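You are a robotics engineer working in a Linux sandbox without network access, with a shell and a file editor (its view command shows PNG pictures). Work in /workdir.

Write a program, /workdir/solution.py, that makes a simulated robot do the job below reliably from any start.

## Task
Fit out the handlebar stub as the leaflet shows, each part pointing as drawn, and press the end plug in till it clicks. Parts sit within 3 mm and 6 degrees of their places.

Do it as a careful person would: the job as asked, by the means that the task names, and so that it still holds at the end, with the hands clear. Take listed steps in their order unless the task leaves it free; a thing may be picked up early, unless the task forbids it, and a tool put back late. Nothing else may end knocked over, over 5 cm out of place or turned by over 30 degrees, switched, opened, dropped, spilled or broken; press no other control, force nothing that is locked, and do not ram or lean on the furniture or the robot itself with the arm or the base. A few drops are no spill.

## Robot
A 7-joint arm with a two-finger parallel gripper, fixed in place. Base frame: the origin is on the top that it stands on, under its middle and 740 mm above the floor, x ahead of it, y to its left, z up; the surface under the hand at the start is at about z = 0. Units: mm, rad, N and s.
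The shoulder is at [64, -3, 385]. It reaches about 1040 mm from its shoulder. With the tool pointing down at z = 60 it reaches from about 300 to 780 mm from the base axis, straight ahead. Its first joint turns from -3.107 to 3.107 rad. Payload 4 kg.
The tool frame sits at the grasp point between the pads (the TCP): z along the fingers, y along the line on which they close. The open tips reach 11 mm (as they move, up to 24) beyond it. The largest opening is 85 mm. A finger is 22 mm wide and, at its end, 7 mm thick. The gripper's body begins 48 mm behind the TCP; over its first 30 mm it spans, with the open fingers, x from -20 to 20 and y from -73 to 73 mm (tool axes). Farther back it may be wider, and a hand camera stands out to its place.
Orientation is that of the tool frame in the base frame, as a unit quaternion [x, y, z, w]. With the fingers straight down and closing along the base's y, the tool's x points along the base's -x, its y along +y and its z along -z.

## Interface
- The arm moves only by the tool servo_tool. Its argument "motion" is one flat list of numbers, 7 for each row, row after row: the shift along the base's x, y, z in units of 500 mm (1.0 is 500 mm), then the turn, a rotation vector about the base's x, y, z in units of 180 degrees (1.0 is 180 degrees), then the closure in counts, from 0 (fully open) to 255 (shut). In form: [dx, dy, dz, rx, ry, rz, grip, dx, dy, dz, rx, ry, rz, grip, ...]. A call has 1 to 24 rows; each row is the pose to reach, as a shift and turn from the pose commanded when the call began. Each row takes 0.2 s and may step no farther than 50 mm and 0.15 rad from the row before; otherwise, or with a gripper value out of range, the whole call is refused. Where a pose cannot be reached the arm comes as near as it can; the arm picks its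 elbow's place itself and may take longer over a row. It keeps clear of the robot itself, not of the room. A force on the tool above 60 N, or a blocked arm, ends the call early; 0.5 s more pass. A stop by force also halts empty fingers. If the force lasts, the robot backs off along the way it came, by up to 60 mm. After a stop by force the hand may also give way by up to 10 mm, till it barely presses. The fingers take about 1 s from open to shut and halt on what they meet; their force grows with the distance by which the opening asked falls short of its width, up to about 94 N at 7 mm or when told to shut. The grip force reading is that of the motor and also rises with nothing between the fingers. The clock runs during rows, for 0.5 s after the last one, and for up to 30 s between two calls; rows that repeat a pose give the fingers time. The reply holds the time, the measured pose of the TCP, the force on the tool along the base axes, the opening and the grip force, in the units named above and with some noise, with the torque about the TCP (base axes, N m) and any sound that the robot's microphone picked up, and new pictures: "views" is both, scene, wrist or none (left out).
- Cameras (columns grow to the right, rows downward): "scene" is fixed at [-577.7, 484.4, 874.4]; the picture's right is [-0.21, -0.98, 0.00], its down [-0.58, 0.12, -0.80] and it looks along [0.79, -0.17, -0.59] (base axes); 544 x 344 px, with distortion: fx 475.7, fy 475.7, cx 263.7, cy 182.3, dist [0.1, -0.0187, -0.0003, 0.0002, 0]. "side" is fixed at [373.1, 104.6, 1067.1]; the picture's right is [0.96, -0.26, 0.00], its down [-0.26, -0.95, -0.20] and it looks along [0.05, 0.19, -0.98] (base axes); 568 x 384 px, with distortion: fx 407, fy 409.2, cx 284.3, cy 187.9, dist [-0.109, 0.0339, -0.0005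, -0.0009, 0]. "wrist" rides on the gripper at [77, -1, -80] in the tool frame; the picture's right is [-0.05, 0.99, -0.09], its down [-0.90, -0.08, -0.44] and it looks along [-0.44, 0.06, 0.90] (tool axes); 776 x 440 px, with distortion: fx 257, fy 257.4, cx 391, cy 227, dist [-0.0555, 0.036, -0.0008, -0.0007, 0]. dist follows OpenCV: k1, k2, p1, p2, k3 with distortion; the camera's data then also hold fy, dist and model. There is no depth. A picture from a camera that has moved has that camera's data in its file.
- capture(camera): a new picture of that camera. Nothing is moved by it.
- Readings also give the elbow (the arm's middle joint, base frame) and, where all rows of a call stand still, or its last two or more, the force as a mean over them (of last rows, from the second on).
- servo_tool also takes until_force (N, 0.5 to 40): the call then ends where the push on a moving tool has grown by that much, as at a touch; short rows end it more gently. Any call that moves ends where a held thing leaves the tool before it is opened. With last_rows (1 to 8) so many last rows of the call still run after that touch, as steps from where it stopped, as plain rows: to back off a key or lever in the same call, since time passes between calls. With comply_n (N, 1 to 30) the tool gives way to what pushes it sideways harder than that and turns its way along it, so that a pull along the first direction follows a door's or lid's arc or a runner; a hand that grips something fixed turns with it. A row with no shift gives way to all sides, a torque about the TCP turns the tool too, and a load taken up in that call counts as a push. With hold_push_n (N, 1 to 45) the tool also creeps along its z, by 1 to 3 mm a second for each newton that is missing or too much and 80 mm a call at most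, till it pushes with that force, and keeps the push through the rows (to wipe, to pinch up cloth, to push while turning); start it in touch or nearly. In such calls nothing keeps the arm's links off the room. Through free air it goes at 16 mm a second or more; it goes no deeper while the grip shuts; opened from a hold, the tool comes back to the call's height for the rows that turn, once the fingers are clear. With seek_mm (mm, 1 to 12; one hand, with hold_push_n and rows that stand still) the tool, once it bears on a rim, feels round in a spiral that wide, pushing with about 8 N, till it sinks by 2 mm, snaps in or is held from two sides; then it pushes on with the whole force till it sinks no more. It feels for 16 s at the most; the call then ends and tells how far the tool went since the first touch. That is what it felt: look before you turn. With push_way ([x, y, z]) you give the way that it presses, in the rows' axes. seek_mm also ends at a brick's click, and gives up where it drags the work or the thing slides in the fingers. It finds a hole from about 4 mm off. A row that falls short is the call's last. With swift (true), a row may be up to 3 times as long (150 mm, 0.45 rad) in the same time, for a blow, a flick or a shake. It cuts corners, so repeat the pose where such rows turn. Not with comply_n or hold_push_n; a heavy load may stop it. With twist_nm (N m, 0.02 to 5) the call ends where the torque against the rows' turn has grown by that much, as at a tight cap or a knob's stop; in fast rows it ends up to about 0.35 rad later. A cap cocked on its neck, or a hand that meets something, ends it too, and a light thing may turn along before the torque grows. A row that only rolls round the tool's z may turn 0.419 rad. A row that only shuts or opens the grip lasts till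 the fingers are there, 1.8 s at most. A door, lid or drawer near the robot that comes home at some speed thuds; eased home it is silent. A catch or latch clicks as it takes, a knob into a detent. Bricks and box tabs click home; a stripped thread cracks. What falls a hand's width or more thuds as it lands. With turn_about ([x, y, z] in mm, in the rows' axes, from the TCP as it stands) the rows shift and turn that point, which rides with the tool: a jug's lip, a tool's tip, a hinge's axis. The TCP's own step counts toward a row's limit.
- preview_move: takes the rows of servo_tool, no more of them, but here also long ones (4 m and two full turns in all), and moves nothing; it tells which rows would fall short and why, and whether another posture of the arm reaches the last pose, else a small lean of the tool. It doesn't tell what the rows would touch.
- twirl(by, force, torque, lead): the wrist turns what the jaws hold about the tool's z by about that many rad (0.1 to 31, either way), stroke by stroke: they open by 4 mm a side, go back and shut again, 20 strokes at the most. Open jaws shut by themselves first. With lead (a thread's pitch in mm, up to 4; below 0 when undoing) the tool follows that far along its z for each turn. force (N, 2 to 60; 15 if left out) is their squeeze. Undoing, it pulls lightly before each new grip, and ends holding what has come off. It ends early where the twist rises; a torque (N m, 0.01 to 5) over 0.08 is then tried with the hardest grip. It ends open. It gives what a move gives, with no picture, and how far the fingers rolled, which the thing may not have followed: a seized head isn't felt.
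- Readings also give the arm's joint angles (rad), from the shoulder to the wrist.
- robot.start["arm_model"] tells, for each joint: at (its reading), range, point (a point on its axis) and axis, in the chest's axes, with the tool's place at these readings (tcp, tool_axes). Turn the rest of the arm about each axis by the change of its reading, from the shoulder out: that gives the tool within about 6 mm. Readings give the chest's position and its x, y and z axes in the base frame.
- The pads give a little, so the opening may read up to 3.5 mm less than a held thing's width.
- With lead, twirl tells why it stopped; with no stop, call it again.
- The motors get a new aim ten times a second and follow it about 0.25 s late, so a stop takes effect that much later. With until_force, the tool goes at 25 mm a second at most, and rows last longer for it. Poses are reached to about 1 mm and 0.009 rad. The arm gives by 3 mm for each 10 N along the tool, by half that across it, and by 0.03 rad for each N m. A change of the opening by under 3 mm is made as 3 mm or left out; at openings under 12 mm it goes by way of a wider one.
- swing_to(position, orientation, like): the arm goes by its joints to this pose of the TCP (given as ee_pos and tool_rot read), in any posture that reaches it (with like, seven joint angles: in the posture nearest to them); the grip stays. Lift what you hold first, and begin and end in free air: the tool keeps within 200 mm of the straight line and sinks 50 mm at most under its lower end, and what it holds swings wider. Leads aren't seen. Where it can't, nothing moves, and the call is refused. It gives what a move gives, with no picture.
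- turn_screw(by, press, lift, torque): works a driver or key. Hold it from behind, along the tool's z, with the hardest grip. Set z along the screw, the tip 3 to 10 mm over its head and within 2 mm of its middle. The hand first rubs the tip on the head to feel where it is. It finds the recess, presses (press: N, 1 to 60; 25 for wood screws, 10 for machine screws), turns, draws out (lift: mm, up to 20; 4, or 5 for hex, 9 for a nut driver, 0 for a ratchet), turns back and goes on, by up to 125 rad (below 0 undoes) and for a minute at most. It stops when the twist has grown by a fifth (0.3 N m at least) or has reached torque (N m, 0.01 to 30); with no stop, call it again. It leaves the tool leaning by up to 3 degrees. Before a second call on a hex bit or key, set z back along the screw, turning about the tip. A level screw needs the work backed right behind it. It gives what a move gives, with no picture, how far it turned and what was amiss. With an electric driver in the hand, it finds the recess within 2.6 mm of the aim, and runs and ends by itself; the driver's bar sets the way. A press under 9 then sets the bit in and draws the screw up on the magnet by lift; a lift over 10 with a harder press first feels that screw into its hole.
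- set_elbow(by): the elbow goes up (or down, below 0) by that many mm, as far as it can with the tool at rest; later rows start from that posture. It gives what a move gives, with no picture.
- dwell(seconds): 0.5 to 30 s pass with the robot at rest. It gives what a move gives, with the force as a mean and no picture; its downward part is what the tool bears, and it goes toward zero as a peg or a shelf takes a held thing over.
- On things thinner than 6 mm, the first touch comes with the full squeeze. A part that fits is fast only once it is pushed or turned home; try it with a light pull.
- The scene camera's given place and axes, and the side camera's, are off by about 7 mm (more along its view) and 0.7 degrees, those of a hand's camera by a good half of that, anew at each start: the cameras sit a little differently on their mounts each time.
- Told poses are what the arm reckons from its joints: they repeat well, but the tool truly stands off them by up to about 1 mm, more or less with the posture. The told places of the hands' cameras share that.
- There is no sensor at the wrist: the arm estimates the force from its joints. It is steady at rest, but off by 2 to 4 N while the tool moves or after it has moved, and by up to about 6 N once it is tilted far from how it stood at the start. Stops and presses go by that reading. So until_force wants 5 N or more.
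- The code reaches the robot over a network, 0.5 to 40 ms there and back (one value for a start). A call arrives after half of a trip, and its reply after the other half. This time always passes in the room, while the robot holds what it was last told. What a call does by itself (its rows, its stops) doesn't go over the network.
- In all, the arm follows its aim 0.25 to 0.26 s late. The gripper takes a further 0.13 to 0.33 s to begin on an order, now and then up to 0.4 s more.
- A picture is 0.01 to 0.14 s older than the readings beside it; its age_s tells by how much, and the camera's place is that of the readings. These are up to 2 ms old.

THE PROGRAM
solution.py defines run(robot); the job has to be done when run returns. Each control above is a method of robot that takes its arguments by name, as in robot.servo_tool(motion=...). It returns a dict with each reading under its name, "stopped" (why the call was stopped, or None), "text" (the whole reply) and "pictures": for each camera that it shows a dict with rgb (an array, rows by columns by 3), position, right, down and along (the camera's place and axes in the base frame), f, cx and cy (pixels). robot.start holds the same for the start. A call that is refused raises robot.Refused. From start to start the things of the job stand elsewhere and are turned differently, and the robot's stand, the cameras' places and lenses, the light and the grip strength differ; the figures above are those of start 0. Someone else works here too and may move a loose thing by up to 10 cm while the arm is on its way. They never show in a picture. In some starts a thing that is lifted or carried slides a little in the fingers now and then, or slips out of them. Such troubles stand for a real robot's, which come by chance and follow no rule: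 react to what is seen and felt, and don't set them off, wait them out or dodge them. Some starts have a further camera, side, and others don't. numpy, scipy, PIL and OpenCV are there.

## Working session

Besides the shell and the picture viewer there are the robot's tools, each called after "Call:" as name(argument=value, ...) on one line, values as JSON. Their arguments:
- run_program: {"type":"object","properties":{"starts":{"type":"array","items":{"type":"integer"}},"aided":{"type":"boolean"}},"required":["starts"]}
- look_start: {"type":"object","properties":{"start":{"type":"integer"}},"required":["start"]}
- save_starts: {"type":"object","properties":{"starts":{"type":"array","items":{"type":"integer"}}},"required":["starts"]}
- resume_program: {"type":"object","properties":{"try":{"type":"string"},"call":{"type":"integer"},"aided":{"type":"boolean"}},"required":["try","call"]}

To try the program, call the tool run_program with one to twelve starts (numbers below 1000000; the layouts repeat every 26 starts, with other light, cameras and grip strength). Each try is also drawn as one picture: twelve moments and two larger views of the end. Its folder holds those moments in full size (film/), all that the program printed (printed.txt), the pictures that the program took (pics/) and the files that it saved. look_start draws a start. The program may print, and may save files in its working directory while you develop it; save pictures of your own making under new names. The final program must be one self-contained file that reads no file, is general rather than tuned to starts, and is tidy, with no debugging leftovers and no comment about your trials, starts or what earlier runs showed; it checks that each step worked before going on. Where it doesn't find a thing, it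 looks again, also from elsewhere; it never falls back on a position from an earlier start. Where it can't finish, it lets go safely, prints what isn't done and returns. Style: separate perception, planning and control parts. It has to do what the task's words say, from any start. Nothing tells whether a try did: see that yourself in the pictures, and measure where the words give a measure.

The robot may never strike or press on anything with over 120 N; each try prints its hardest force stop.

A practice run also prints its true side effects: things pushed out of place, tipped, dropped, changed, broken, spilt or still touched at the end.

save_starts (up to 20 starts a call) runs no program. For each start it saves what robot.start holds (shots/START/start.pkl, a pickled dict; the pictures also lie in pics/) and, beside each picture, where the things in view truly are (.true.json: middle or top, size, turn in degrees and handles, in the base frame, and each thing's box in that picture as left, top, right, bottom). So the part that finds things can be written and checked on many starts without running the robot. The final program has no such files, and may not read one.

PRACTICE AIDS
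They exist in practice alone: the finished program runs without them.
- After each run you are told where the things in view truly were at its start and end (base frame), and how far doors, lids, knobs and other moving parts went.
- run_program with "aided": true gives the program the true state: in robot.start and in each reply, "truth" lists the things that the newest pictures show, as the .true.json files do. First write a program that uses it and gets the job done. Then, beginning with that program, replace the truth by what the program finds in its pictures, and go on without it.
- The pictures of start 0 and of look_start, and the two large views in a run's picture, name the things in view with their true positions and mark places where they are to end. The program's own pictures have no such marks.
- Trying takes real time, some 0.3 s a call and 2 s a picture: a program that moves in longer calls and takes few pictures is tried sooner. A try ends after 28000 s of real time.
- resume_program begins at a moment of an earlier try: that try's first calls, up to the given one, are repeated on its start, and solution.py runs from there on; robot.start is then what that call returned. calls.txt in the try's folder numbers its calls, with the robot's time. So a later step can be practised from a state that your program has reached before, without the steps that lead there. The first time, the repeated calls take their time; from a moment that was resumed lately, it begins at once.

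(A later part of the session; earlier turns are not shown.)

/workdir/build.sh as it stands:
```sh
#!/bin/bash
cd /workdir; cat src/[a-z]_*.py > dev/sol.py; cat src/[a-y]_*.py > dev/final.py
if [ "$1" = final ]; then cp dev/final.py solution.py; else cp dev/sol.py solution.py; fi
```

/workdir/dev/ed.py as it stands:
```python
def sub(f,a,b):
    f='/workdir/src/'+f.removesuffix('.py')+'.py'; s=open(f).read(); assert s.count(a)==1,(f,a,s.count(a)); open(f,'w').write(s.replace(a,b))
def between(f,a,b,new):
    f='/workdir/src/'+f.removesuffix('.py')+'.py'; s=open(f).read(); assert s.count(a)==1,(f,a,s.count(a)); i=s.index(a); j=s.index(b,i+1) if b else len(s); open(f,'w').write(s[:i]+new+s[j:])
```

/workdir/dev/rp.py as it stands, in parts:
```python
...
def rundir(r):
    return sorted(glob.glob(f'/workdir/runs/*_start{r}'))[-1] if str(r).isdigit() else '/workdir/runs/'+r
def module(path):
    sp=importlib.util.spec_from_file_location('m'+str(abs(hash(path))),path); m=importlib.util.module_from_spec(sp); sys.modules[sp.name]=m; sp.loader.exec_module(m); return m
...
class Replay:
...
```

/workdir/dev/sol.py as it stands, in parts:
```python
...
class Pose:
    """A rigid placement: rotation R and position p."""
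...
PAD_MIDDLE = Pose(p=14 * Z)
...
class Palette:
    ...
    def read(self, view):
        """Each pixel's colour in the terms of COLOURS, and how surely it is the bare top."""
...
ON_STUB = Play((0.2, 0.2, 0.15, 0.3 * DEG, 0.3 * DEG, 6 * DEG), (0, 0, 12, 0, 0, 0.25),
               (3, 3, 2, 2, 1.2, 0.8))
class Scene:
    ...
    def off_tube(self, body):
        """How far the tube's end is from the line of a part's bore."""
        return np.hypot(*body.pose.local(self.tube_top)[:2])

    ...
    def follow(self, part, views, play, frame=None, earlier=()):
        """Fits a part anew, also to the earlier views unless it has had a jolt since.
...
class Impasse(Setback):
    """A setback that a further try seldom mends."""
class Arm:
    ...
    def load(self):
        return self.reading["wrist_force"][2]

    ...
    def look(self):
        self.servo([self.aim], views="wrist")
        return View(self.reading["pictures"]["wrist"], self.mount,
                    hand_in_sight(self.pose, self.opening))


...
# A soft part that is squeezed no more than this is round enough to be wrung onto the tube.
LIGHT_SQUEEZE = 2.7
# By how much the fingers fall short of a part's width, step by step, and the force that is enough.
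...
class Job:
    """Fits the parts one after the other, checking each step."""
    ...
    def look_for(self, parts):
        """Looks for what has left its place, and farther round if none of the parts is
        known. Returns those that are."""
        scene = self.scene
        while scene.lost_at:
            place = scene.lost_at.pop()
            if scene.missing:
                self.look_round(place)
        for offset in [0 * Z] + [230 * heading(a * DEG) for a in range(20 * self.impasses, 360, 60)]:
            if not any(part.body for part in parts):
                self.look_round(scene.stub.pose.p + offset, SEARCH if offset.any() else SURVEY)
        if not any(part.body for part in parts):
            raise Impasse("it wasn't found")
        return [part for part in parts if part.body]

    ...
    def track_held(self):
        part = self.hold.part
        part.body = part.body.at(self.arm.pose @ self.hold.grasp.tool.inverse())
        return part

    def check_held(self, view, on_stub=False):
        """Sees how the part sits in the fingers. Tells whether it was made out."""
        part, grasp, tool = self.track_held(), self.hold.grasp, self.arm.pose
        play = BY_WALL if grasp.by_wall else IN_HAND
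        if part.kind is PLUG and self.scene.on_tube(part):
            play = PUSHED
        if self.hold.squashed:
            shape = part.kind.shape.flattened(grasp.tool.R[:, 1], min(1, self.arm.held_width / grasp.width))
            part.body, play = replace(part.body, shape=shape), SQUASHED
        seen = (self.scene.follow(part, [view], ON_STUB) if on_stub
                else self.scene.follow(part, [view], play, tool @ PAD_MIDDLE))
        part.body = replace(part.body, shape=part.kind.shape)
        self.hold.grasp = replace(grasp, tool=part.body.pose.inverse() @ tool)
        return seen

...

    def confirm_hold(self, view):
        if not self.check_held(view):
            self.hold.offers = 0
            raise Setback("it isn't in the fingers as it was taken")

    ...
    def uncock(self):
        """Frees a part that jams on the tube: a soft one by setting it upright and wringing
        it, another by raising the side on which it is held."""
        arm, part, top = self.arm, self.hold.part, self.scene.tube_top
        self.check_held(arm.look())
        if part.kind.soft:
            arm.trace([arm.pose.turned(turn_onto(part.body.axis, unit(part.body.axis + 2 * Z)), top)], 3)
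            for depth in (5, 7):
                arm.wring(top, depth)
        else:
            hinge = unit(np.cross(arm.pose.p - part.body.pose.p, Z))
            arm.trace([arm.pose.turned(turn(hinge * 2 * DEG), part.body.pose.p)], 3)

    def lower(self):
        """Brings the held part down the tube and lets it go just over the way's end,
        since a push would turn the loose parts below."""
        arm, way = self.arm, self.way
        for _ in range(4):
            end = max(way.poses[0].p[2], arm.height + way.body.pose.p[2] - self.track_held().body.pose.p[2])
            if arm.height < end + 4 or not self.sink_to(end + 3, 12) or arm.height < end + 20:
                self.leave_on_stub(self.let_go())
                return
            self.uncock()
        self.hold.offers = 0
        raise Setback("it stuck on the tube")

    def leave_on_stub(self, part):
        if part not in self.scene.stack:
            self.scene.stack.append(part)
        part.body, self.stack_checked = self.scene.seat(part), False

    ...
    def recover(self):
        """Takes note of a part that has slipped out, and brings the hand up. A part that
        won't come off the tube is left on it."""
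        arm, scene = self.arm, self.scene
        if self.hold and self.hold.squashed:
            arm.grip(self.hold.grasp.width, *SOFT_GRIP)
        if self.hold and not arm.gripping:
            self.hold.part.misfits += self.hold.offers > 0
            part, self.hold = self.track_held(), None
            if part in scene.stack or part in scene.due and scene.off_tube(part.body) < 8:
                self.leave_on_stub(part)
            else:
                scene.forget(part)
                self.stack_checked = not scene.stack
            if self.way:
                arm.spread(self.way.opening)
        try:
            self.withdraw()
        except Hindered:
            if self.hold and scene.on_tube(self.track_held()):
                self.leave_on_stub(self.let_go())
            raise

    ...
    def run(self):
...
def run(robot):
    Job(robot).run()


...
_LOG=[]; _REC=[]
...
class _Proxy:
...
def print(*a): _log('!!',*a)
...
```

```bash
cd /workdir; cat src/d_find.py src/z_debug.py; cat dev/x_ease.py
```

```text
# =============================================================================
# Perception: finding things by their colours
# =============================================================================

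ALL_YAWS = np.arange(0, 360, 15) * DEG


def spot_stub_feet(views):
    """Places where a teal plate stands out from a warmer top, the likeliest first."""
    pitch = 6.0
    span = np.arange(-840, 841, pitch)
    places = lattice(span, span, [3.0])[:, :, 0]
    offsets = lattice(*[np.arange(-15, 16) * pitch] * 2)
    radius = np.linalg.norm(offsets, axis=2)
    sector = np.floor(np.arctan2(offsets[..., 1], offsets[..., 0]) / (np.pi / 3)) % 6
    masks = [radius < 38] + [(radius > 64) & (radius < 90) & (sector == k) for k in range(6)]
    total, count = 0, 0.3
    for view in views:
        pixels = view.project(places)
        red, green, blue = np.moveaxis(np.log(sample(view.tone, pixels) + 8), 2, 0)
        teal = np.clip(green - red - 2 * np.maximum(blue - green - 0.2, 0), -0.3, 0.4)
        means = [cv2.filter2D(teal, -1, (m / m.sum()).astype(np.float32)) for m in masks]
        seen = view.contains(pixels, 8)
        total += seen * np.tanh(np.maximum(means[0] - np.sort(means[1:], 0)[-2], 0) / 0.2)
        count += seen
    score = total / count * (np.abs(np.linalg.norm(places, axis=2) - 540) < 280)
    peaks = (score == ndimage.maximum_filter(score, 25)) & (score > 0.12)
    return places[peaks][np.argsort(-score[peaks])]


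def tints(tone):
    logs = np.log(tone + 8)
    return np.stack([logs[..., 0] - logs[..., 1], logs[..., 2] - logs[..., 1], logs.max(-1)], -1)


class Palette:
    """How the hand's camera sees the top and white paper, and so all other colours."""

    def __init__(self, views, stub_foot):
        around = stub_foot + np.vstack([circle_samples(r, 0, 5)[:, :3] for r in (75, 100, 125)])
        self.top = np.median(np.vstack([tints(sample(v.tone, v.project(around[v.shows(around)])))
                                        for v in views]), 0)
        others = np.vstack([tints(v.tone[::4, ::4]).reshape(-1, 3) for v in views])
        others = others[(np.linalg.norm((others - self.top)[:, :2], axis=1) > 0.1)
                        & (others[:, 2] < np.log(250))]
        self.white = np.median(others[others[:, 2] > np.percentile(others[:, 2], 75)], 0)

    @lru_cache(12)
    def read(self, view):
        """Each pixel's colour in the terms of COLOURS, and how surely it is the bare top."""
        colour = tints(view.tone)
        unlike = cv2.GaussianBlur(colour - self.top, (0, 0), 0.8)[..., :2] / np.float32((0.07, 0.1))
        bare = 1 / (1 + (unlike ** 2).sum(2) ** 3)
        weight = bare * (colour[..., 2] > self.top[2] - 0.9)
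        light, amount = (cv2.blur(cv2.blur(layer, (61, 61)), (61, 61))
                         for layer in (weight * colour[..., 2], weight))
        colour[..., :2] -= self.white[:2]
        colour[..., 2] = np.maximum(colour[..., 2] - (light + 0.01 * self.top[2]) / (amount + 0.01), -1.5)
        return colour, bare / (1 + ((colour[..., 2] + 0.13) / 0.45) ** 8)

    def bulk(self, view, width):
        """The pixels of things that are wider than this in every way."""
        radius = width / 2 * view.focus[0] / max(view.pose.p[2], 100)
        covered = np.uint8(cv2.blur(self.read(view)[1], (9, 9)) < 0.7)
        depth = cv2.distanceTransform(covered, cv2.DIST_L2, 5)
        return cv2.distanceTransform(np.uint8(depth < radius), cv2.DIST_L2, 5) < radius + 2

    @lru_cache(40)
    def evidence(self, view, name):
        """Per pixel: 1 where it has the named colour, -1 where it is the bare top.
        A vivid colour may be any amount more vivid; steel and white may mirror the top."""
        colour, bare = self.read(view)
        usual, spread = np.float32(COLOURS[name])
        if np.hypot(*usual[:2]) > 0.5:
            vividness = np.maximum(colour[..., :2] @ usual[:2] / (usual[:2] @ usual[:2]), 1)
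            colour = colour / vividness[..., None] ** np.float32((0.5, 1, 0))
        likeness = np.minimum(2 * np.exp(-0.5 * (((colour - usual) / spread) ** 2).sum(2)), 1)
        return (1 - bare) * (1.3 * likeness - 0.3) - bare * (0.3 if name in ("steel", "white") else 1)


class Search:
    """Looks for one shape in some views, beside bodies that are known. If it stands
    alone on the top, these and all bulky things are left out of the pictures."""

    def __init__(self, shape, scale, views, palette, known=(), alone=True):
        self.shape, self.scale, self.views, self.known = shape, scale, views, known
        width = np.ptp(shape.corners, axis=0).min() + 40
        self.open = [np.float32(~(view.mask(known) | palette.bulk(view, width) if alone else view.mask([])))
                     for view in views]
        self.evidence = [{name: palette.evidence(view, name) * unmasked for name in shape.paint}
                         for view, unmasked in zip(views, self.open)]

    def seeds(self, places, allowed, count):
        """Those of a grid of places round which the shape's colours gather most."""
        seen = sum(sample(o, v.project(places)) for v, o in zip(self.views, self.open))
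        pitch, score = places[1, 0, 0] - places[0, 0, 0], 1.0 * (allowed & (seen > 1.5))
        for name in self.shape.paint:
            total = sum(sample(e[name], v.project(places)) for v, e in zip(self.views, self.evidence))
            score *= 0.01 + ndimage.gaussian_filter(np.maximum(total / (seen + len(self.views) / 2), 0), 12 / pitch)
        peaks = (score == ndimage.maximum_filter(score, round(40 / pitch))) & (score > score.max() / 5)
        return places[peaks][np.argsort(-score[peaks])[:count]]

    def weigh(self, turns, middles, stride):
        """The colours' evidence for each place of the middle and each turn."""
        total, centre = np.zeros((len(middles), len(turns))), middles.mean(0)
        for view, evidence in zip(self.views, self.evidence):
            shifts = np.float32(view.project(middles) - view.project(centre))
            for name, (points, normals) in self.shape.paint.items():
                facing = np.float32(unit(view.pose.p - centre) @ turns @ normals[::stride].T)
                arms = (points[::stride] - self.shape.middle) * self.scale
                pixels = np.float32(view.project(centre + arms @ turns.transpose(0, 2, 1)))
                for k, shown in enumerate(facing > 0.05):
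                    found = sample(evidence[name], pixels[k, shown] + shifts[:, None])
                    total[:, k] += found @ facing[k, shown]
        return total

    def weighed_bodies(self, seed, level, rests, stride):
        """Bodies that lie on the top near a seed, each after its colours' evidence."""
        reach = 4 * round(np.clip(np.ptp(self.shape.corners, axis=0).max() / 9, 3, 12))
        span, found = np.arange(-reach, reach + 1, 4), []
        for rest in rests:
            turns = np.array([turn(Z * yaw) @ rest for yaw in ALL_YAWS])
            height = level + 0.3 + self.shape.standing_height(rest[2]) * self.scale
            middles = lattice(seed[0] + span, seed[1] + span, [height]).reshape(-1, 3)
            total = self.weigh(turns, middles, stride)
            best = total.max(0)
            for k in np.flatnonzero(best >= ndimage.maximum_filter(best, 7, mode="wrap")):
                origin = middles[total[:, k].argmax()] - turns[k] @ self.shape.middle * self.scale
                found.append((best[k], Body(self.shape, Pose(turns[k], origin), self.scale)))
        return sorted(found, key=lambda guess: -guess[0])

    def guesses(self, seeds, level, rests, count, stride=1):
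        """Up to so many bodies on the top near each seed, where the colours speak for them."""
        found = [guess for seed in seeds for guess in self.weighed_bodies(seed, level, rests, stride)[:count]]
        most = max((total for total, _ in found), default=0)
        return [body for total, body in found if total > 0.45 * abs(most)]

    def colour_share(self, body):
        """How much of what the views show of the body has its colours."""
        total, bound = 0, 3
        for view, evidence, unmasked in zip(self.views, self.evidence, self.open):
            eye = unit(view.pose.p - body.middle) @ body.pose.R
            for name, (points, normals) in self.shape.paint.items():
                points = body.point(points)
                weights = np.maximum(normals @ eye, 0) * view.shows(points, self.known)
                total += sample(evidence[name], view.project(points)) @ weights
                bound += sample(unmasked, view.project(points)) @ weights
        return total / bound

    def merit(self, body):
        """How well colours and edges bear the body out, from 0 to 1."""
        return np.sqrt(max(self.colour_share(body), 0) * support(body, self.views, self.known))

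    def best(self, bodies, least):
        """The body of the highest merit, or None if that is too low."""
        merits = [self.merit(body) for body in bodies]
        return bodies[np.argmax(merits)] if max(merits, default=0) > least else None


# ---- dev only ----
import pickle as _pk, time as _tm, traceback as _tb
_LOG=[]; _REC=[]
_LIVE=[]
def _log(*a):
    _LOG.append(' '.join(str(x) for x in a))
    if _LIVE: _LIVE[0].write(_LOG[-1]+'\n'); _LIVE[0].flush()
def _r(x,n=1): return np.round(np.asarray(x,float),n).tolist()
class _Proxy:
    def __init__(s,robot):
        s._r=robot; s.Refused=robot.Refused; s.start=robot.start; _REC.append(('start',{},s._strip(robot.start))); s.n=0
    def _strip(s,r):
        r=dict(r); r['pictures']={k:dict(p,rgb=cv2.imencode('.png',np.ascontiguousarray(p['rgb']),[cv2.IMWRITE_PNG_COMPRESSION,1])[1]) for k,p in r.get('pictures',{}).items()}; return r
    def __getattr__(s,name):
        def f(**k):
            try: r=getattr(s._r,name)(**k)
            except s.Refused as e: _REC.append((name,k,str(e))); _log('      REFUSED',name,e); raise
            s.n+=1
            _REC.append((name,k,s._strip(r)))
            o={a:b for a,b in k.items() if a not in('motion','views','position','orientation','like','push_way')}
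            m=k.get('motion'); st=r['stopped']
            _log(f"      #{s.n} {r['time_s']:.0f}s {name[:5]}",(f"{len(m)//7}r {_r(np.array(m[-7:-4])*500)}" if m else ''),*o.values(),'->',_r(r['ee_pos']),'F',_r(r['wrist_force'],0),'w',r['grip_width'],r['grip_force'],'PIC' if r.get('pictures') else '',r.get('heard',''),('touch' if 'as much as was asked' in st else st) if st else '','SHORT' if 'reach' in r['text'] else '',r.get('the tool went since the first touch',''))
            return r
        return f
def _wrap(cls,name,before=None,after=None):
    g=getattr(cls,name)
    def f(self,*a,**k):
        c=before(self,*a,**k) if before else None
        t=_tm.process_time(); r=g(self,*a,**k)
        if after: after(self,r,c,_tm.process_time()-t,*a,**k)
        return r
    setattr(cls,name,f)
def _b(b): return None if b is None else f"{_r(b.pose.p)} yaw {bearing(b.pose.R[:,0])/DEG:.1f} up {_r(b.pose.R[2],2)}"
def _acc(a):
    g=a.grasp; f=g.family; R=a.poses[0].R
    d=((f[0].centre,)+f[1:]) if f and isinstance(f[0],Pinch) else f"{_r(g.tool((0,0,14)),0)} w{g.width:.0f} lean {np.arccos(min(1,-R[2,2]))/DEG*np.sign(-R[2,0]):.0f}"
    return f"[{d} open {a.opening:.0f} n{len(a.poses)} c{a.cost:.2f} at {_r(a.body.pose.p,0)} tilt {np.arccos(np.clip(a.body.axis[2],-1,1))/DEG:.0f}]"
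def _err(part,b):
    T=[t for t in next((r[2]['truth'] for r in _REC[::-1] if not isinstance(r[2],str) and r[2].get('truth')),[]) if t['name'].endswith(part.kind.name)]
    if not T or b is None: return ''
    c=(b.corners.min(0)+b.corners.max(0))/2; t=min(T,key=lambda t:np.linalg.norm(t['centre']-c))
    return f" | err {_r(c-t['centre'])} yaw {0 if part.kind.round else wrap(bearing(b.pose.R[:,0])-t['yaw']*DEG)/DEG:.1f} tilt {np.arccos(np.clip(b.axis[2],-1,1))/DEG:.0f}/{t.get('tilt')}"
def _sh(self,r,b0,t,part,views,play,frame=None,**k):
    known=self.bodies(part); b=part.body; d,s=b0.pose.gap(b.pose); R=frame.R if frame else np.eye(3)
    _log('    follow',{PUSHED:"pushed",SQUASHED:"pushed",STANDING:'top',LYING:'lying',IN_HAND:'hand',BY_WALL:'hand',ON_STUB:'stub'}[play],part.kind.name,'' if r else 'LOST','d',_r(d@R),'rot',_r(s@R/DEG),f'sup {support(b0,views,known):.2f}>{support(b,views,known):.2f}',
         f"off {b.pose.p[2]-self.seat(part).pose.p[2]:.1f} {self.yaw_on_stub(b)/DEG:.1f} merit {self.search_for(part,views,False).merit(b):.2f}" if play is ON_STUB else '',_err(part,b))
def _mv(s,r,c,t,p): _log('PLAN',*((r.part.kind.name,{'MOUNT':'stub','STRAIGHTEN':'stub'}.get(r.purpose.name,r.purpose.name),_acc(r.picking),_acc(r.placing)) if r else ['NONE']),f'{t:.1f}s')
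_wrap(Scene,'follow',lambda s,p,*a,**k:p.body,_sh)
_wrap(Scene,'tube_offset',None,lambda s,r,c,t,*a:_log('    tube',_r(r,2)))
_wrap(Scene,'forget',lambda s,p:_log('    forget',p.kind.name))
_wrap(Scene,'locate',None,lambda s,r,c,t,p,v,*a:_log('    locate',p.kind.name,_b(r),r and round(s.search_for(p,v).merit(r),2),f'{t:.1f}s',_err(p,r)))
_wrap(Scene,'locate_on_stub',None,lambda s,r,c,t,p,v,*a:_log('    locate on stub',p.kind.name,_b(r),f'{t:.1f}s',_err(p,r)))
_wrap(Scene,'__init__',None,lambda s,r,c,t,st,v:_log('scene',_b(s.stub),round(s.stub.scale,3),'top',_r(s.tube_top[2]),'mount',_r(v[0].mount.error[:3]),f'{t:.0f}s'))
_wrap(Planner,'next_move',None,_mv)
_wrap(Planner,'straightening',lambda s,p:_log('STRAIGHTEN',p.kind.name),_mv)
_wrap(Job,'line_up',None,lambda s,r,c,t,*a:_log('    rim',_r(r),'end',_r(s.way.poses[0].p)))
_wrap(Planner,'low_route',None,lambda s,r,c,t,*a:_tb.extract_stack()[-3].name=='carry_to' and _log('    route',r and (len(r),[round(p.p[2]) for p in r[::max(1,len(r)//8)]+r[-1:]]),f'{t:.1f}s'))
_wrap(Job,'set_down',lambda s,w:_log('    set_down',w and _acc(w)))
_print=print
def print(*a): _log('!!',*a)
_run=run
def run(robot):
    import resource
    _LIVE.append(open('log.txt','w'))
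    try: _run(_Proxy(robot))
    except Exception: print(_tb.format_exc()[-900:])
    finally: _log('MB',resource.getrusage(0).ru_maxrss//1000,'cpu',round(_tm.process_time())); _pk.dump(_REC,open('rec.pkl','wb'))

COUNT=5
LEAFLET_ORDER=(GRIP,SHIFTER,LEVER,BELL,RING,RING,BAR_END,PLUG)
object.__setattr__(GRIP,'slides',tuple((a+112,b) for a,b in GRIP.slides))
wall_grasps=grasps_of
def _only(self):
    self.survey(); sc=self.scene; arm=self.arm; n=[0]; T=[]
    def state(): T.append(f"{self.hold.grasp.width-arm.opening:.1f}/{arm.reading['grip_force']:.0f}")
    lg=self.let_go
    def let_go():
        if sc.off_tube(self.track_held().body)>30: return lg()
        arm.look(); t=[t for t in arm.reading['truth'] if 'grip' in t['name']]
        if t: T.append(f"true{t[0]['centre'][2]-48*sc.stub.scale-sc.tube_top[2]:.0f} t{min(t[0]['tilt'],180-t[0]['tilt'])}")
        T.append('ON %.0f'%(self.track_held().body.pose.p[2]-sc.tube_top[2])); self.hold.offers=0
        arm.trace([arm.aim.shifted((sc.tube_top[2]-self.track_held().body.pose.p[2]-8)*Z)],8); arm.gripping=False
        for _ in range(2): arm.trace([arm.aim.shifted(8*Z)],1)
        raise Setback('')
    self.let_go=let_go
    co=self.coax_on
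    def coax(rim): n[0]+=1; state(); T.append(':'); return co(rim)
    self.coax_on=coax
    g=arm.wring
    def wring(c,d): g(c,d); state() if d<3 else T.append('u')
    arm.wring=wring
    for _ in range(30):
        try:
            if n[0]>=COUNT and self.hold: self.hold.offers=0
            if n[0]>=COUNT and not self.hold: break
            self.recover()
            if self.step(1): break
        except Impasse as e:
            print(e); n[0]+=2
        except Setback as e:
            print(*T,e); _print(*T,str(e)[:12]); T.clear()
    self.recover()
Job.run=_only
```

```bash
cd /workdir; ls -d runs/077* 2>/dev/null || ls | head -30; cat dev/lg.sh; sed -n 1,238p src/b_models.py | grep -n "Kind(\|class Kind" -A3 | head -90
```

```text
runs/077_start40
runs/077_start52
runs/077_start61
runs/077_start66
#!/bin/bash
# lg.sh start : compact log of the newest run on that start
d=$(ls -d /workdir/runs/*_start$1 2>/dev/null | tail -1); [ -d /workdir/runs/$1 ] && d=/workdir/runs/$1
sed 's/  */ /g; s/\.0\([],]\)/\1/g; s/, /,/g' $d/log.txt
69:class Kind:
70-    """A kind of part. Its frame has z along the bore and, once it is fitted as the
71-    leaflet draws it, x along the arrow on the stub's foot. A round one is the same at
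72-    any turn about z, a reversible one when turned over about x. Fallen lists the
--
106:SHIFTER = Kind(
107-    "gear shifter", 14,
108-    Shape(sleeve("grey", 15.6, 14),
109-          Box("grey", (-48.6, -14.6), (-15.1, 15.1), (0.8, 13.5)),
--
117:LEVER = Kind(
118-    "brake lever", 16,
119-    Shape(sleeve("steel", 15.7, 16),
120-          Box("steel", (-22.7, -15), (-5.6, 5.6), (2.4, 13.4)),
--
127:BELL = Kind(
128-    "bell", 12,
129-    Shape(sleeve("black", 15, 12),
130-          Box("black", (-5.8, 5.8), (-22.1, -14), (0.6, 4)),
--
140:RING = Kind(
141-    "lock ring", 10, Shape(sleeve("orange", 16, 10)),
142-    pinches=(Pinch((0, 0, 5), 32, 3.5),), fallen=(X,), round=True, reversible=True,
143-    slides=((0, 0), (15, 0.4), (30, 0.75), (45, 1.1)))
144:GRIP = Kind(
145-    "rubber grip", 96, Shape(sleeve("black", 15.5, 96)),
146-    pinches=(Pinch((0, 0, 82), 31, 13),), fallen=(X,), round=True, reversible=True, soft=True,
147-    slides=((0, 0), (5, 0.1), (15, 0.4), (30, 1), (44, 1.1), (48, 1.4)))
148:BAR_END = Kind(
149-    "bar end", 24,
150-    Shape(sleeve("blue", 16.5, 24),
151-          Box("blue", (-23, -15.5), (-5.7, 5.7), (6.2, 17.8)),
--
159:PLUG = Kind(
160-    "end plug", 9,
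161-    Shape(Rod("white", (0, 0, 0.3), (0, 0, 7.8), 14),
162-          Rod("white", (0, 0, -14), (0, 0, 0.3), 8.3, rims=(0,))),
```

```bash
cd /workdir; sed -n 68,104p src/b_models.py; dev/lg.sh 077_start52 | grep -n "rim" | head; dev/lg.sh 077_start52 | awk '/rim/{c++} c==1' | head -45 | cut -c1-150
```

```text
@dataclass(frozen=True, eq=False)
class Kind:
    """A kind of part. Its frame has z along the bore and, once it is fitted as the
    leaflet draws it, x along the arrow on the stub's foot. A round one is the same at
    any turn about z, a reversible one when turned over about x. Fallen lists the
    directions that may point up when it lies on another face. Spans are the centres,
    directions and widths of the pinches that then suit it best. The tolerance is the
    angle (degrees) by which it may point wrong, its middle within 3 mm. Slides are
    the heights over its seat at which it may be let go, with their costs. Lead is how
    far it has to be on the tube to stay there, and push the force that this may take."""

    name: str
    height: float
    shape: Shape
    pinches: tuple
    fallen: tuple
    spans: tuple = ()
    round: bool = False
    reversible: bool = False
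    soft: bool = False
    tolerance: float = 6
    slides: tuple = ((0, 0), (5, 0.6), (12, 1.2), (25, 2))
    lead: float = 3.5
    push: float = 9

    def tilt(self, up):
        """How far from upright it is with this direction up."""
        return np.arccos(np.clip(abs(up[2]) if self.reversible else up[2], -1, 1))

    def stands(self, pose):
        return self.tilt(pose.R[2]) < 4 * DEG

    def reversal(self, scale):
        return Pose(turn(X * np.pi), self.height * scale * Z)


BLADE = [(50.1, 0, 14.5), (45.2, 0, 35.4), (46.1, 0, 60.1), (53.1, 0, 90.6), (60.1, 0, 102.6)]
163: rim 286.6 end [371,321.2,223.5]
217: rim 299.0 end [371.3,321.2,236]
274: rim 284.4 end [371.1,321.1,221.3]
350: rim 284.3 end [370.6,321.1,221.2]
420: rim 284.2 end [371.4,321,221.1]
482: rim 283.6 end [370.8,320.9,220.5]
 rim 286.6 end [371,321.2,223.5]
 #123 305s servo 7r [0,0,-5] 9 -> [371.2,321.2,287.6] F [-2,-2,5] w 19.0 8.2 
 #124 307s servo 3r [0,0,0] -> [371,321.1,287.5] F [-1,-1,1] w 27.2 1.3 
 #125 309s servo 8r [0,0,-2.5] -> [370.9,321.2,283] F [-0,-0,2] w 28.6 18.9 
 #126 310s servo 1r [0,0,0] -> [370.9,321.1,283.3] F [-0,0,2] w 28.6 18.5 PIC 
 follow pushed rubber grip d [-0.1,0.1,-0.1] rot [-0.1,-0,0] sup 0.57>0.60 | err [0.5,-0,0] yaw 0.0 tilt 0/179
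 #127 311s servo 1r [0.1,-0.1,0.2] -> [370.9,321.1,283.2] F [-0,-0,2] w 28.6 19.3 
 #128 313s servo 8r [0,0,-5] -> [371.2,321.2,278] F [-1,-2,2] w 28.6 18.0 
 #129 315s servo 8r [0,0,-7] -> [370.9,320.8,271.3] F [-1,0,2] w 28.6 18.6 
 #130 318s servo 12r [0,0,-44.8] 12 -> [371.6,320.8,227.7] F [2,-2,5] w 28.6 18.8 
 #131 319s servo 1r [0,0,0] -> [371.6,320.8,227.6] F [2,-2,4] w 28.6 17.9 PIC 
 #132 321s servo 7r [0,0,51.2] -> [371.2,321.1,277.7] F [-1,-1,-0] w 28.6 17.7 
 #133 323s servo 9r [0,0,8] -> [371.1,320.9,285.8] F [-1,-0,0] w 28.6 18.6 
 #134 326s servo 9r [0,0,8] -> [371.1,320.8,293.4] F [-2,-0,-0] w 28.6 18.4 
!! 10.5/6 : 0.9/19 u u true-59 t1 ON -59 
 #135 327s servo 5r [0.1,-0.3,62.8] -> [371.2,320.4,357.2] F [-0,-1,-1] w 28.6 18.0 
 set_down [((0,0,82),0,0,0) open 47 n2 c0.00 at [509,255,-2] tilt 0]
 #136 331s swing -> [508.8,254.8,355.9] F [-0,0,1] w 28.6 18.5 
 #137 331s servo 1r [0,0,0] -> [508.9,254.7,356.3] F [0,1,1] w 28.6 19.1 PIC 
 follow pushed rubber grip d [0.1,-0,0.1] rot [-0,0,0] sup 0.67>0.68 | err [-0.3,-0.4,0.9] yaw 0.0 tilt 0/179
 #138 334s servo 9r [-0.1,-0.1,-216] -> [509,254.8,140.5] F [-0,-0,1] w 28.6 17.8 
 #139 337s servo 12r [0,0,-47] 10 -> [508.7,255.3,93.4] F [-0,-2,2] w 28.6 18.4 
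 #140 340s servo 10r [0,0,-4] 6 -> [508.9,255.2,93] F [0,-1,2] w 28.6 18.4 touch 
 #141 342s servo 9r [0.2,-0.1,-3.6] 6 -> [508.8,255.2,93] F [-0,0,3] w 28.6 18.9 touch 
 #142 344s servo 3r [0,0,0] -> [508.8,255.2,93] F [-0,-0,2] w 47.3 0.0 
 #143 348s servo 18r [0,0,263.5] -> [508.1,255,356.7] F [-0,-1,1] w 47.3 0.0 
PLAN rubber grip stub [((0,0,82),0,0,0) open 47 n2 c0.00 at [509,255,-2] tilt 0] [((0,0,82),0,0,0) open 38 n2 c0.20 at [371,321,131] tilt 0] 0.1s
 #144 349s swing -> [509,254.8,353.8] F [-0,-0,1] w 47.3 0.0 
 #145 350s servo 3r [0,0,0] -> [509.1,254.9,353.7] F [-0,-0,2] w 47.3 0.1 
 #146 351s servo 4r [0,0,-66.1] -> [508.7,255.2,287.8] F [-1,-0,2] w 47.3 0.0 
 #147 352s servo 1r [0,0,0] -> [508.4,255,287.5] F [-1,-0,0] w 47.3 0.1 PIC 
 follow top rubber grip d [-0.4,0.4,-0] rot [0,0,0] sup 0.76>0.79 | err [-0.7,1.5,-0.9] yaw 0.0 tilt 0/180
 #148 354s servo 5r [-0.4,0.4,-100] -> [507.7,255.2,187.2] F [-0,-1,1] w 47.3 0.1 
 #149 355s servo 1r [0,0,0] -> [507.9,255.4,187.6] F [-0,-1,1] w 47.3 0.1 PIC 
 follow top rubber grip d [-0.3,-0.4,0] rot [0,0,0] sup 0.73>0.79 | err [-1.1,1.1,-0.9] yaw 0.0 tilt 0/180
 #150 359s servo 15r [-0.3,-0.4,-60] 10 -> [507.5,255.1,127] F [-1,-2,2] w 47.3 0.1 
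 #151 360s servo 1r [0,0,0] -> [507.6,255.2,127.5] F [-1,-2,2] w 47.3 0.1 PIC 
 follow top rubber grip d [-0.1,-0.2,-0] rot [0,0,0] sup 0.74>0.76 | err [-1.1,0.9,-0.9] yaw 0.0 tilt 0/180
 #152 363s servo 11r [-0.1,-0.2,-40] 10 -> [507.9,255.1,87] F [-2,-2,2] w 47.3 0.0 
 #153 363s servo 1r [0,0,0] -> [508.1,255.1,87.2] F [-2,-2,1] w 47.3 0.2 PIC 
 follow top rubber grip d [0,-0,0.2] rot [0,0,0] sup 0.74>0.76 | err [-1.1,0.9,-0.7] yaw 0.0 tilt 0/180
 #154 366s servo 3r [0,0,0] -> [508.4,254.9,87.5] F [-2,-2,1] w 27.2 4.1 
 route (18,[192,208,224,305,305,305,305,305,305,305]) 0.0s
 #155 371s servo 24r [-80.7,38.9,217.9] -> [426.8,293.5,305] F [-0,-1,1] w 27.2 2.3 
 #156 373s servo 7r [-56.5,27.2,0] -> [370.4,320.6,305.5] F [-1,-0,2] w 27.2 1.1 
```

```bash
cd /workdir; dev/lg.sh 077_start52 | grep "^!!"; dev/lg.sh 077_start52 | awk '/rim/{c++} c>=3 && c<=4' | grep -v "follow top" | awk '/rim/{p=1} /^!!/{print; p=0} p' | cut -c1-150
```

```text
!! it slipped out of the fingers
!! things aren't where they were
!! 10.5/6 : 0.9/19 u u true-59 t1 ON -59 
!! 2.3/1 : 0.6/13 u u true-57 t1 ON -60 
!! 11.1/9 : 0.9/12 u u u u u u u u true-56 t0 ON -60 
!! 10.8/8 : 2.6/2 0.6/15 u u u u u u true-55 t0 ON -58 
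!! 9.1/6 : 2.6/17 it slipped out of the fingers
!! the hand didn't come clear
!! 0.6/21 : 0.6/20 u u u u true-60 t0 ON -60 
 rim 284.4 end [371.1,321.1,221.3]
 #204 456s servo 7r [0,0,-5] 9 -> [370.7,321.5,284.4] F [-0,-1,4] w 18.7 8.5 
 #205 457s servo 3r [0,0,0] -> [370.8,321.5,283.3] F [-1,-0,2] w 26.9 1.3 
 #206 459s servo 8r [0,0,-2.5] -> [370.5,321,280.8] F [-1,-1,0] w 28.6 12.1 
 #207 460s servo 1r [0,0,0] -> [370.8,320.9,280.9] F [-0,-1,1] w 28.9 15.6 PIC 
 follow pushed rubber grip d [-0.2,0.1,-0.1] rot [-0,-0.1,-0] sup 0.62>0.65 | err [-1.7,-0.1,-3.2] yaw 0.0 tilt 0/178
 #208 461s servo 1r [-0.1,-0.1,-0] -> [370.8,320.9,281] F [-0,-1,1] w 28.9 15.4 
 #209 463s servo 8r [0,0,-5] -> [371,320.9,276.2] F [-1,0,1] w 28.9 15.8 
 #210 466s servo 8r [0,0,-7] -> [371,320.9,269.3] F [-1,0,3] w 28.9 15.9 
 #211 467s servo 12r [0,0,-44.6] 12 -> [370.7,320.8,268.3] F [-1,-1,1] w 28.9 15.1 touch 
 #212 468s servo 12r [0.2,0.2,-44] 12 -> [370.6,320.9,267.8] F [-0,-1,1] w 28.9 15.9 touch 
 #213 469s servo 1r [0,0,0] -> [370.6,320.9,267.9] F [-0,-1,1] w 28.9 15.2 PIC 
 follow pushed rubber grip d [-0.1,-0,-0] rot [-0,-0.1,-0] sup 0.68>0.68 | err [-2.1,-0.2,-3.2] yaw 0.0 tilt 0/178
 #214 470s servo 1r [-0.1,-0.1,0.1] -> [370.6,320.9,267.8] F [-0,-1,1] w 28.9 16.1 
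 #215 472s servo 8r [0,0,-5] -> [370.5,321.5,264] F [-2,-1,4] w 28.9 15.9 
 #216 474s servo 8r [0,0,-7] -> [370.2,321.2,256.6] F [-4,-0,4] w 28.9 14.7 
 #217 475s servo 8r [0,0,-31.6] 12 -> [370,320.8,255.5] F [-1,-1,1] w 28.9 15.8 touch 
 #218 477s servo 9r [0.5,0,-31.2] 12 -> [370,320.7,255.2] F [-2,-0,1] w 28.9 14.7 touch 
 #219 477s servo 1r [0,0,0] -> [370,320.8,255.6] F [-2,-0,1] w 28.9 15.0 PIC 
 follow pushed rubber grip d [-0.1,0.1,-0.1] rot [-0,-0,-0] sup 0.59>0.62 | err [-1.6,-0.4,-3.4] yaw 0.0 tilt 0/179
 #220 478s servo 1r [0,0,0.4] -> [369.9,320.3,255.4] F [-2,-2,2] w 28.9 14.8 
 #221 481s servo 8r [0,0,-5] -> [370.3,320.4,251.5] F [-4,-2,2] w 28.9 15.2 
 #222 483s servo 8r [0,0,-7] -> [370.2,320.7,244.2] F [-2,-2,2] w 28.9 15.3 
 #223 484s servo 5r [0,0,-19.3] 12 -> [370.1,320.5,243.1] F [-1,-1,1] w 28.9 15.0 touch 
 #224 485s servo 6r [-0.1,0.2,-18.8] 12 -> [370.1,320.4,241.9] F [-2,-2,1] w 28.9 15.2 touch 
 #225 486s servo 1r [0,0,0] -> [370.1,320.4,242.2] F [-2,-2,1] w 28.9 15.6 PIC 
 follow pushed rubber grip d [-0.1,-0,-0.1] rot [0,0,0] sup 0.55>0.57 | err [-1.7,-0.4,-3.7] yaw 0.0 tilt 0/179
 #226 487s servo 1r [-0,0.2,0.3] -> [370.2,320.9,242.9] F [-1,-1,0] w 28.9 15.7 
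 #227 489s servo 8r [0,0,-5] -> [370.2,320.5,237.4] F [-2,-1,1] w 28.9 15.2 
 #228 492s servo 8r [0,0,-7] -> [370.3,320.5,230.8] F [-2,-3,1] w 28.9 15.0 
 #229 492s servo 2r [0,0,-5.9] 12 -> [370.2,320.5,224.7] F [-2,-0,1] w 28.9 15.8 
 #230 493s servo 1r [0,0,0] -> [370.2,320.4,224.7] F [-2,-0,1] w 28.9 15.2 PIC 
 #231 495s servo 7r [0,0,51.7] -> [370.3,320.5,276.9] F [-2,-1,-0] w 28.9 15.6 
 #232 498s servo 9r [0,0,8] -> [370.5,321.1,284.7] F [-1,-1,-2] w 28.9 15.1 
 #233 500s servo 9r [0,0,8] -> [370.3,320.8,292.7] F [-2,-1,-1] w 28.9 15.4 
!! 11.1/9 : 0.9/12 u u u u u u u u true-56 t0 ON -60 
 rim 284.3 end [370.6,321.1,221.2]
 #262 555s servo 7r [0,0,-5] 9 -> [370.8,321.6,284.8] F [-2,-1,4] w 18.7 8.5 
 #263 556s servo 3r [0,0,0] -> [370.4,321.3,283.3] F [-2,-1,3] w 26.9 2.0 
 #264 559s servo 8r [0,0,-2.5] -> [370.6,321.5,280.8] F [-1,-1,1] w 26.9 1.8 
 #265 561s servo 8r [0,0,-2.5] -> [370.5,321.4,278.2] F [-1,-2,1] w 28.9 14.6 
 #266 562s servo 1r [0,0,0] -> [370.6,321.4,278.2] F [-1,-2,1] w 28.9 14.0 PIC 
 follow pushed rubber grip d [-0.1,0.1,0] rot [-0.1,-0,-0] sup 0.68>0.69 | err [-1.6,0.1,-2.4] yaw 0.0 tilt 0/178
 #267 563s servo 1r [-0.3,-0,-0.1] -> [370.6,321.4,278.3] F [-1,-2,1] w 28.9 14.5 
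 #268 565s servo 8r [0,0,-5] -> [370.4,321,272.7] F [-2,0,2] w 28.9 14.1 
 #269 567s servo 8r [0,0,-7] -> [370.5,321.1,265.8] F [-1,-1,2] w 28.9 14.3 
 #270 568s servo 11r [0,0,-42] 12 -> [370.4,321.1,264.2] F [-0,-2,3] w 28.9 14.4 touch 
 #271 569s servo 11r [-0,0,-40] 12 -> [370.4,321.1,263.3] F [-2,-2,3] w 28.9 14.6 touch 
 #272 570s servo 1r [0,0,0] -> [370.4,321.2,263.4] F [-1,-1,3] w 28.9 14.0 PIC 
 follow pushed rubber grip d [-0.1,-0,-0.1] rot [-0,-0,-0] sup 0.67>0.68 | err [-1.8,-0.1,-2.2] yaw 0.0 tilt 0/178
 #273 571s servo 1r [-0.1,-0.1,0.1] -> [370.4,321.2,263.5] F [-1,-1,3] w 28.9 14.2 
 #274 573s servo 8r [0,0,-5] -> [369.9,320.4,258.5] F [-1,-2,1] w 28.9 14.5 
 #275 576s servo 8r [0,0,-7] -> [369.6,320.9,251.7] F [-2,-1,2] w 28.9 14.2 
 #276 577s servo 7r [0,0,-27.2] 12 -> [369.7,320.7,249.2] F [-2,-0,1] w 28.9 14.2 touch 
 #277 578s servo 7r [0.6,0.3,-25] 12 -> [369.4,320.7,248.2] F [-2,-1,1] w 28.9 14.3 touch 
 #278 579s servo 1r [0,0,0] -> [369.5,320.7,248.3] F [-4,-2,2] w 28.9 13.8 PIC 
 follow pushed rubber grip d [0.1,0,-0] rot [-0,0,-0] sup 0.70>0.70 | err [-1.5,-0.5,-2.3] yaw 0.0 tilt 0/179
 #279 580s servo 1r [0.2,-0.1,0.1] -> [369.5,320.8,248.3] F [-4,-2,2] w 28.9 14.1 
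 #280 582s servo 8r [0,0,-5] -> [370.1,320.9,244.2] F [-5,-4,5] w 28.9 14.5 
 #281 584s servo 8r [0,0,-7] -> [370.2,320.5,235.9] F [-1,-3,3] w 28.9 14.2 
 #282 586s servo 4r [0,0,-12.1] 12 -> [370.4,320.7,224] F [-1,-1,2] w 28.9 13.4 
 #283 586s servo 1r [0,0,0] -> [370.4,320.6,224.1] F [-1,-0,2] w 28.9 14.2 PIC 
 #284 588s servo 7r [0,0,50] -> [370.5,320.8,274.6] F [-2,-2,-0] w 28.9 14.2 
 #285 591s servo 9r [0,0,8] -> [370.5,320.8,282.3] F [-2,-1,-1] w 28.9 14.1 
 #286 593s servo 9r [0,0,8] -> [370.3,321.2,290.6] F [-2,-0,0] w 28.9 13.8 
!! 10.8/8 : 2.6/2 0.6/15 u u u u u u true-55 t0 ON -58 
```

```bash
cd /workdir; cat dev/rp.py; cat dev/t62.py; dev/lg.sh 077_start66 | grep -n "LOST" -B8 -A22 | cut -c1-150 | head -60
```

```text
"""offline replay of a recorded try"""
import sys,glob,pickle,importlib.util; sys.path.insert(0,'/workdir/dev')
import numpy as np, cv2
from u import mont,show
def rundir(r):
    return sorted(glob.glob(f'/workdir/runs/*_start{r}'))[-1] if str(r).isdigit() else '/workdir/runs/'+r
def module(path):
    sp=importlib.util.spec_from_file_location('m'+str(abs(hash(path))),path); m=importlib.util.module_from_spec(sp); sys.modules[sp.name]=m; sp.loader.exec_module(m); return m
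def full(r):
    r=dict(r); r['pictures']={k:dict(p,rgb=cv2.imdecode(p['rgb'],1)) for k,p in r['pictures'].items()}; return r
class End(BaseException): pass
class Replay:
    class Refused(Exception): pass
    def __init__(s,rec,upto): s.rec=rec; s.i=0; s.upto=upto; s.start=full(rec[0][2])
    def __getattr__(s,name):
        def f(**k):
            s.i+=1
            if s.i>s.upto or s.i>=len(s.rec): raise End
            n,kk,r=s.rec[s.i]; assert n==name,(s.i,n,name)
            if isinstance(r,str): raise s.Refused(r)
            return full(r)
        return f
def replay(r,upto=1e9,new=False):
    d=rundir(r); M=module('/workdir/dev/sol.py' if new else d+'/solution.py'); rec=pickle.load(open(d+'/rec.pkl','rb'))
    job=M.Job(M._Proxy(Replay(rec,upto)))
    try: job.run()
    except End: pass
    return M,job
def cached(M,s):
    D=pickle.load(open(f'/tmp/sc{s}.pkl','rb')); job=M.Job(type('R',(),{'start':D['start']})); B=lambda sh,a:M.Body(sh,M.Pose(*a[:2]),a[2])
    sc=job.scene=M.Scene.__new__(M.Scene); sc.stub=B(M.STUB,D['stub']); sc.parts=[M.Part(k,B(k.shape,a)) for k,a in zip(M.LEAFLET_ORDER,D['parts'])]; sc.stack=[]; sc.lost_at=[]
    sc.relief=M.Relief(D['foot']); sc.relief.free=D['free']; job.hand=M.Hand(M.Pose(*D['cam'])); return job
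"""t62.py run n... : overlay of the held part before/after follow at these calls"""
from rp import *
d=rundir(sys.argv[1]); M=module(d+'/solution.py'); rec=pickle.load(open(d+'/rec.pkl','rb')); want=list(map(int,sys.argv[2:]))
P=M._Proxy(Replay(rec,1e9)); job=M.Job(P); ims=[]
g=M.Scene.follow
def f(s,part,views,*a,**k):
    b0=part.body; r=g(s,part,views,*a,**k)
    if P.n in want:
        v=views[0]; S=s.search_for(part,views,False); o=s.bodies(part)
        c=v.project(b0.middle).round().astype(int); x0,y0=c-70; y0=max(0,y0)
        for b in (None,b0,part.body):
            im=cv2.resize((255*(v.rgb[y0:y0+140,x0:x0+140]/255.)**0.6).astype(np.uint8),None,fx=3,fy=3,interpolation=cv2.INTER_CUBIC)
            if b:
                for ol in M.outlines_of(b,views,o):
                    for p in ol.trace(b)[1]: cv2.circle(im,tuple(np.int32((p-(x0,y0)+0.5)*3)),1,(0,255,0),-1)
                    print(P.n,'sup',np.round(ol.support(b),1),'col',round(S.colour_share(b),2),'sight',round(s.sight(part,b,views),2),'in tool',job.arm.pose.local(b.middle).round(1))
            ims.append(im)
        if P.n==max(want): show('a.jpg',mont(ims,3)); raise End
    return r
M.Scene.follow=f
try: job.run()
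except End: pass
65- follow pushed rubber grip d [0.1,-0.2,0.1] rot [0.1,0,-0] sup 0.64>0.69 | err [-1.5,-0,-0.8] yaw 0.0 tilt 0/0
66- tube [0,0,-0]
67- #48 118s servo 1r [-0,-0,-0.9] -> [455.9,220.1,274.7] F [1,0,1] w 22.8 15.9 
68- rim 271.0 end [456.3,220.1,211.7]
69- #49 120s servo 7r [0,0,-5] 9 -> [456.4,220.4,271.6] F [2,-0,4] w 22.8 15.8 
70- #50 121s servo 3r [0,0,0] -> [456.1,220.3,269.8] F [2,1,-2] w 27.1 2.2 
71- #51 123s servo 8r [0,0,-2.5] -> [456.4,219.8,267.5] F [0,2,1] w 28.1 8.7 
72- #52 123s servo 1r [0,0,0] -> [456.4,219.8,267.4] F [0,2,1] w 28.1 8.2 PIC 
73: follow pushed rubber grip LOST d [0,0,0] rot [0,0,0] sup 0.26>0.26 | err [-5.9,-0.1,-1.2] yaw 0.0 tilt 0/8
74- #53 124s servo 1r [0.1,-0.3,-0.1] -> [456.4,219.8,267.4] F [0,2,1] w 28.1 8.9 
75- #54 127s servo 8r [0,0,-5] -> [454,221.3,262.7] F [-5,3,2] w 28.3 8.8 
76- #55 129s servo 8r [0,0,-7] -> [454.1,220.3,255.5] F [-2,2,2] w 28.8 8.9 
77- #56 131s servo 11r [0,0,-41] 12 -> [449.1,220.4,230.4] F [-1,2,4] w 28.1 8.0 touch 
78- #57 132s servo 6r [4.9,0.9,-15.7] 12 -> [448.5,220.6,229.5] F [-1,0,3] w 28.1 7.0 touch 
79- #58 133s servo 1r [0,0,0] -> [448.4,220.4,229.4] F [-1,-1,1] w 28.1 7.1 PIC 
80- #59 135s servo 5r [0,0,33.9] -> [448.5,220.7,263] F [2,1,-0] w 25.9 0.1 stopped in row 5: the held thing left the tool; the commanded pose is now 
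81-!! 6.0/16 : 0.7/9 u u true-4 t12 ON -42 it slipped out of the fingers
82- #60 137s servo 3r [0,0,0] -> [447.7,221.5,263] F [1,1,2] w 18.8 0.1 
83- #61 138s servo 3r [0,0,0] -> [447.4,221,263] F [-0,1,2] w 16.1 0.6 
84- forget rubber grip
85- #62 139s servo 3r [0,0,0] -> [447.4,221,262.9] F [1,-0,2] w 37.9 0.0 
86- #63 141s servo 6r [-1.1,0.3,78] -> [446.5,221.6,340.8] F [1,1,-0] w 37.9 0.0 
87- #64 143s servo 3r [0,0,0] -> [446.5,221.4,341.1] F [2,0,0] w 84.8 0.1 
88- #65 146s swing -> [423.7,228.7,338.3] F [2,2,0] w 85.2 0.2 
89- #66 150s swing -> [401.7,235.1,331.5] F [2,1,1] w 84.8 0.0 
90- #67 153s swing -> [378.6,239.3,321.4] F [2,0,1] w 85.2 0.0 
91- #68 154s servo 1r [0,0,0] -> [378.6,239.4,321] F [2,0,1] w 84.8 0.1 PIC 
92- #69 157s swing -> [422.6,264.1,322.5] F [1,-1,2] w 84.8 0.1 
93- #70 160s swing -> [465,288.8,320.9] F [1,-1,1] w 85.2 0.1 
94- #71 161s servo 1r [0,0,0] -> [465,288.7,320.6] F [1,-0,2] w 84.8 0.1 PIC 
95- #72 163s swing -> [490.7,246.8,322.1] F [0,1,-1] w 84.8 0.0 
```

```bash
cd /workdir; cp -r src dev/src_old8; python - <<'E'
import sys; sys.path.insert(0,'/workdir/dev')
from ed import *
sub('p_job','''    def check_held(self, view, on_stub=False):
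        """Sees how the part sits in the fingers. Tells whether it was made out."""
        part, grasp, tool = self.track_held(), self.hold.grasp, self.arm.pose
''','''    def check_held(self, view, on_stub=False, pivot=None):
        """Sees how the part sits in the fingers; it may have swung round the pads, or else
        round a pivot. Tells whether it was made out."""
        part, grasp, tool = self.track_held(), self.hold.grasp, self.arm.pose
        frame = tool @ PAD_MIDDLE if pivot is None else Pose(tool.R, pivot)
''')
sub('p_job','''        seen = (self.scene.follow(part, [view], ON_STUB) if on_stub
                else self.scene.follow(part, [view], play, tool @ PAD_MIDDLE))
''','''        seen = self.scene.follow(part, [view], *([ON_STUB] if on_stub else [play, frame]))
''')
sub('p_job','''    def confirm_hold(self, view):
        if not self.check_held(view):
''','''    def confirm_hold(self, view, pivot=None):
        if not self.check_held(view, pivot=pivot):
''')
sub('p_job','''        self.check_held(arm.look())
        if part.kind.soft:
''','''        if self.hold.squashed:
            self.confirm_hold(arm.look(), top)
        else:
            self.check_held(arm.look())
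        if part.kind.soft:
''')
sub('p_job','''        for _ in range(4):
            end =''','''        for _ in range(10 if self.hold.squashed else 4):
            end =''')
sub('p_job','scene.off_tube(part.body) < 8:','scene.off_tube(part.body) < 15:')
sub('p_job','''        """Looks for what has left its place, and farther round if none of the parts is
        known. Returns those that are."""''','''        """Looks for what has left its place, and farther round if none of the parts is
        known. Returns those that are. One that is nowhere on the top may be on the tube."""''')
sub('p_job','''            raise Impasse("it wasn't found")''','''            self.leave_on_stub(parts[0])
            raise Impasse("it wasn't found on the top")''')
sub('p_job','LIGHT_SQUEEZE = 2.7','LIGHT_SQUEEZE = 2.5')
E
./build.sh; cat > dev/t90.py <<'E'
from rp import *
d=rundir('077_start66'); open('/tmp/x.py','w').write(open('/workdir/dev/sol.py').read().replace('LIGHT_SQUEEZE = 2.5','LIGHT_SQUEEZE = 2.7')+open('/workdir/dev/x_ease.py').read())
M=module('/tmp/x.py'); rec=pickle.load(open(d+'/rec.pkl','rb'))
job=M.Job(M._Proxy(Replay(rec,53)))
try: job.run()
except End: pass
print('\n'.join(M._LOG[-5:]))
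E
cd dev; time python t90.py
```

```text
      #50 121s servo 3r [0.0, 0.0, 0.0] -> [456.1, 220.3, 269.8] F [2.0, 1.0, -2.0] w 27.1 2.2     
      #51 123s servo 8r [0.0, 0.0, -2.5] -> [456.4, 219.8, 267.5] F [0.0, 2.0, 1.0] w 28.1 8.7     
      #52 123s servo 1r [0.0, 0.0, 0.0] -> [456.4, 219.8, 267.4] F [0.0, 2.0, 1.0] w 28.1 8.2 PIC    
    follow pushed rubber grip  d [-0.5, -0.0, -0.6] rot [0.0, -7.4, 0.0] sup 0.26>0.58   | err [-0.7, 0.1, -1.0] yaw 0.0 tilt 7/8
      #53 124s servo 10r [-7.1, -0.6, -0.3] -> [456.4, 219.8, 267.4] F [0.0, 2.0, 1.0] w 28.1 8.9     
real	0m35.319s
user	0m36.099s
sys	0m1.121s
```

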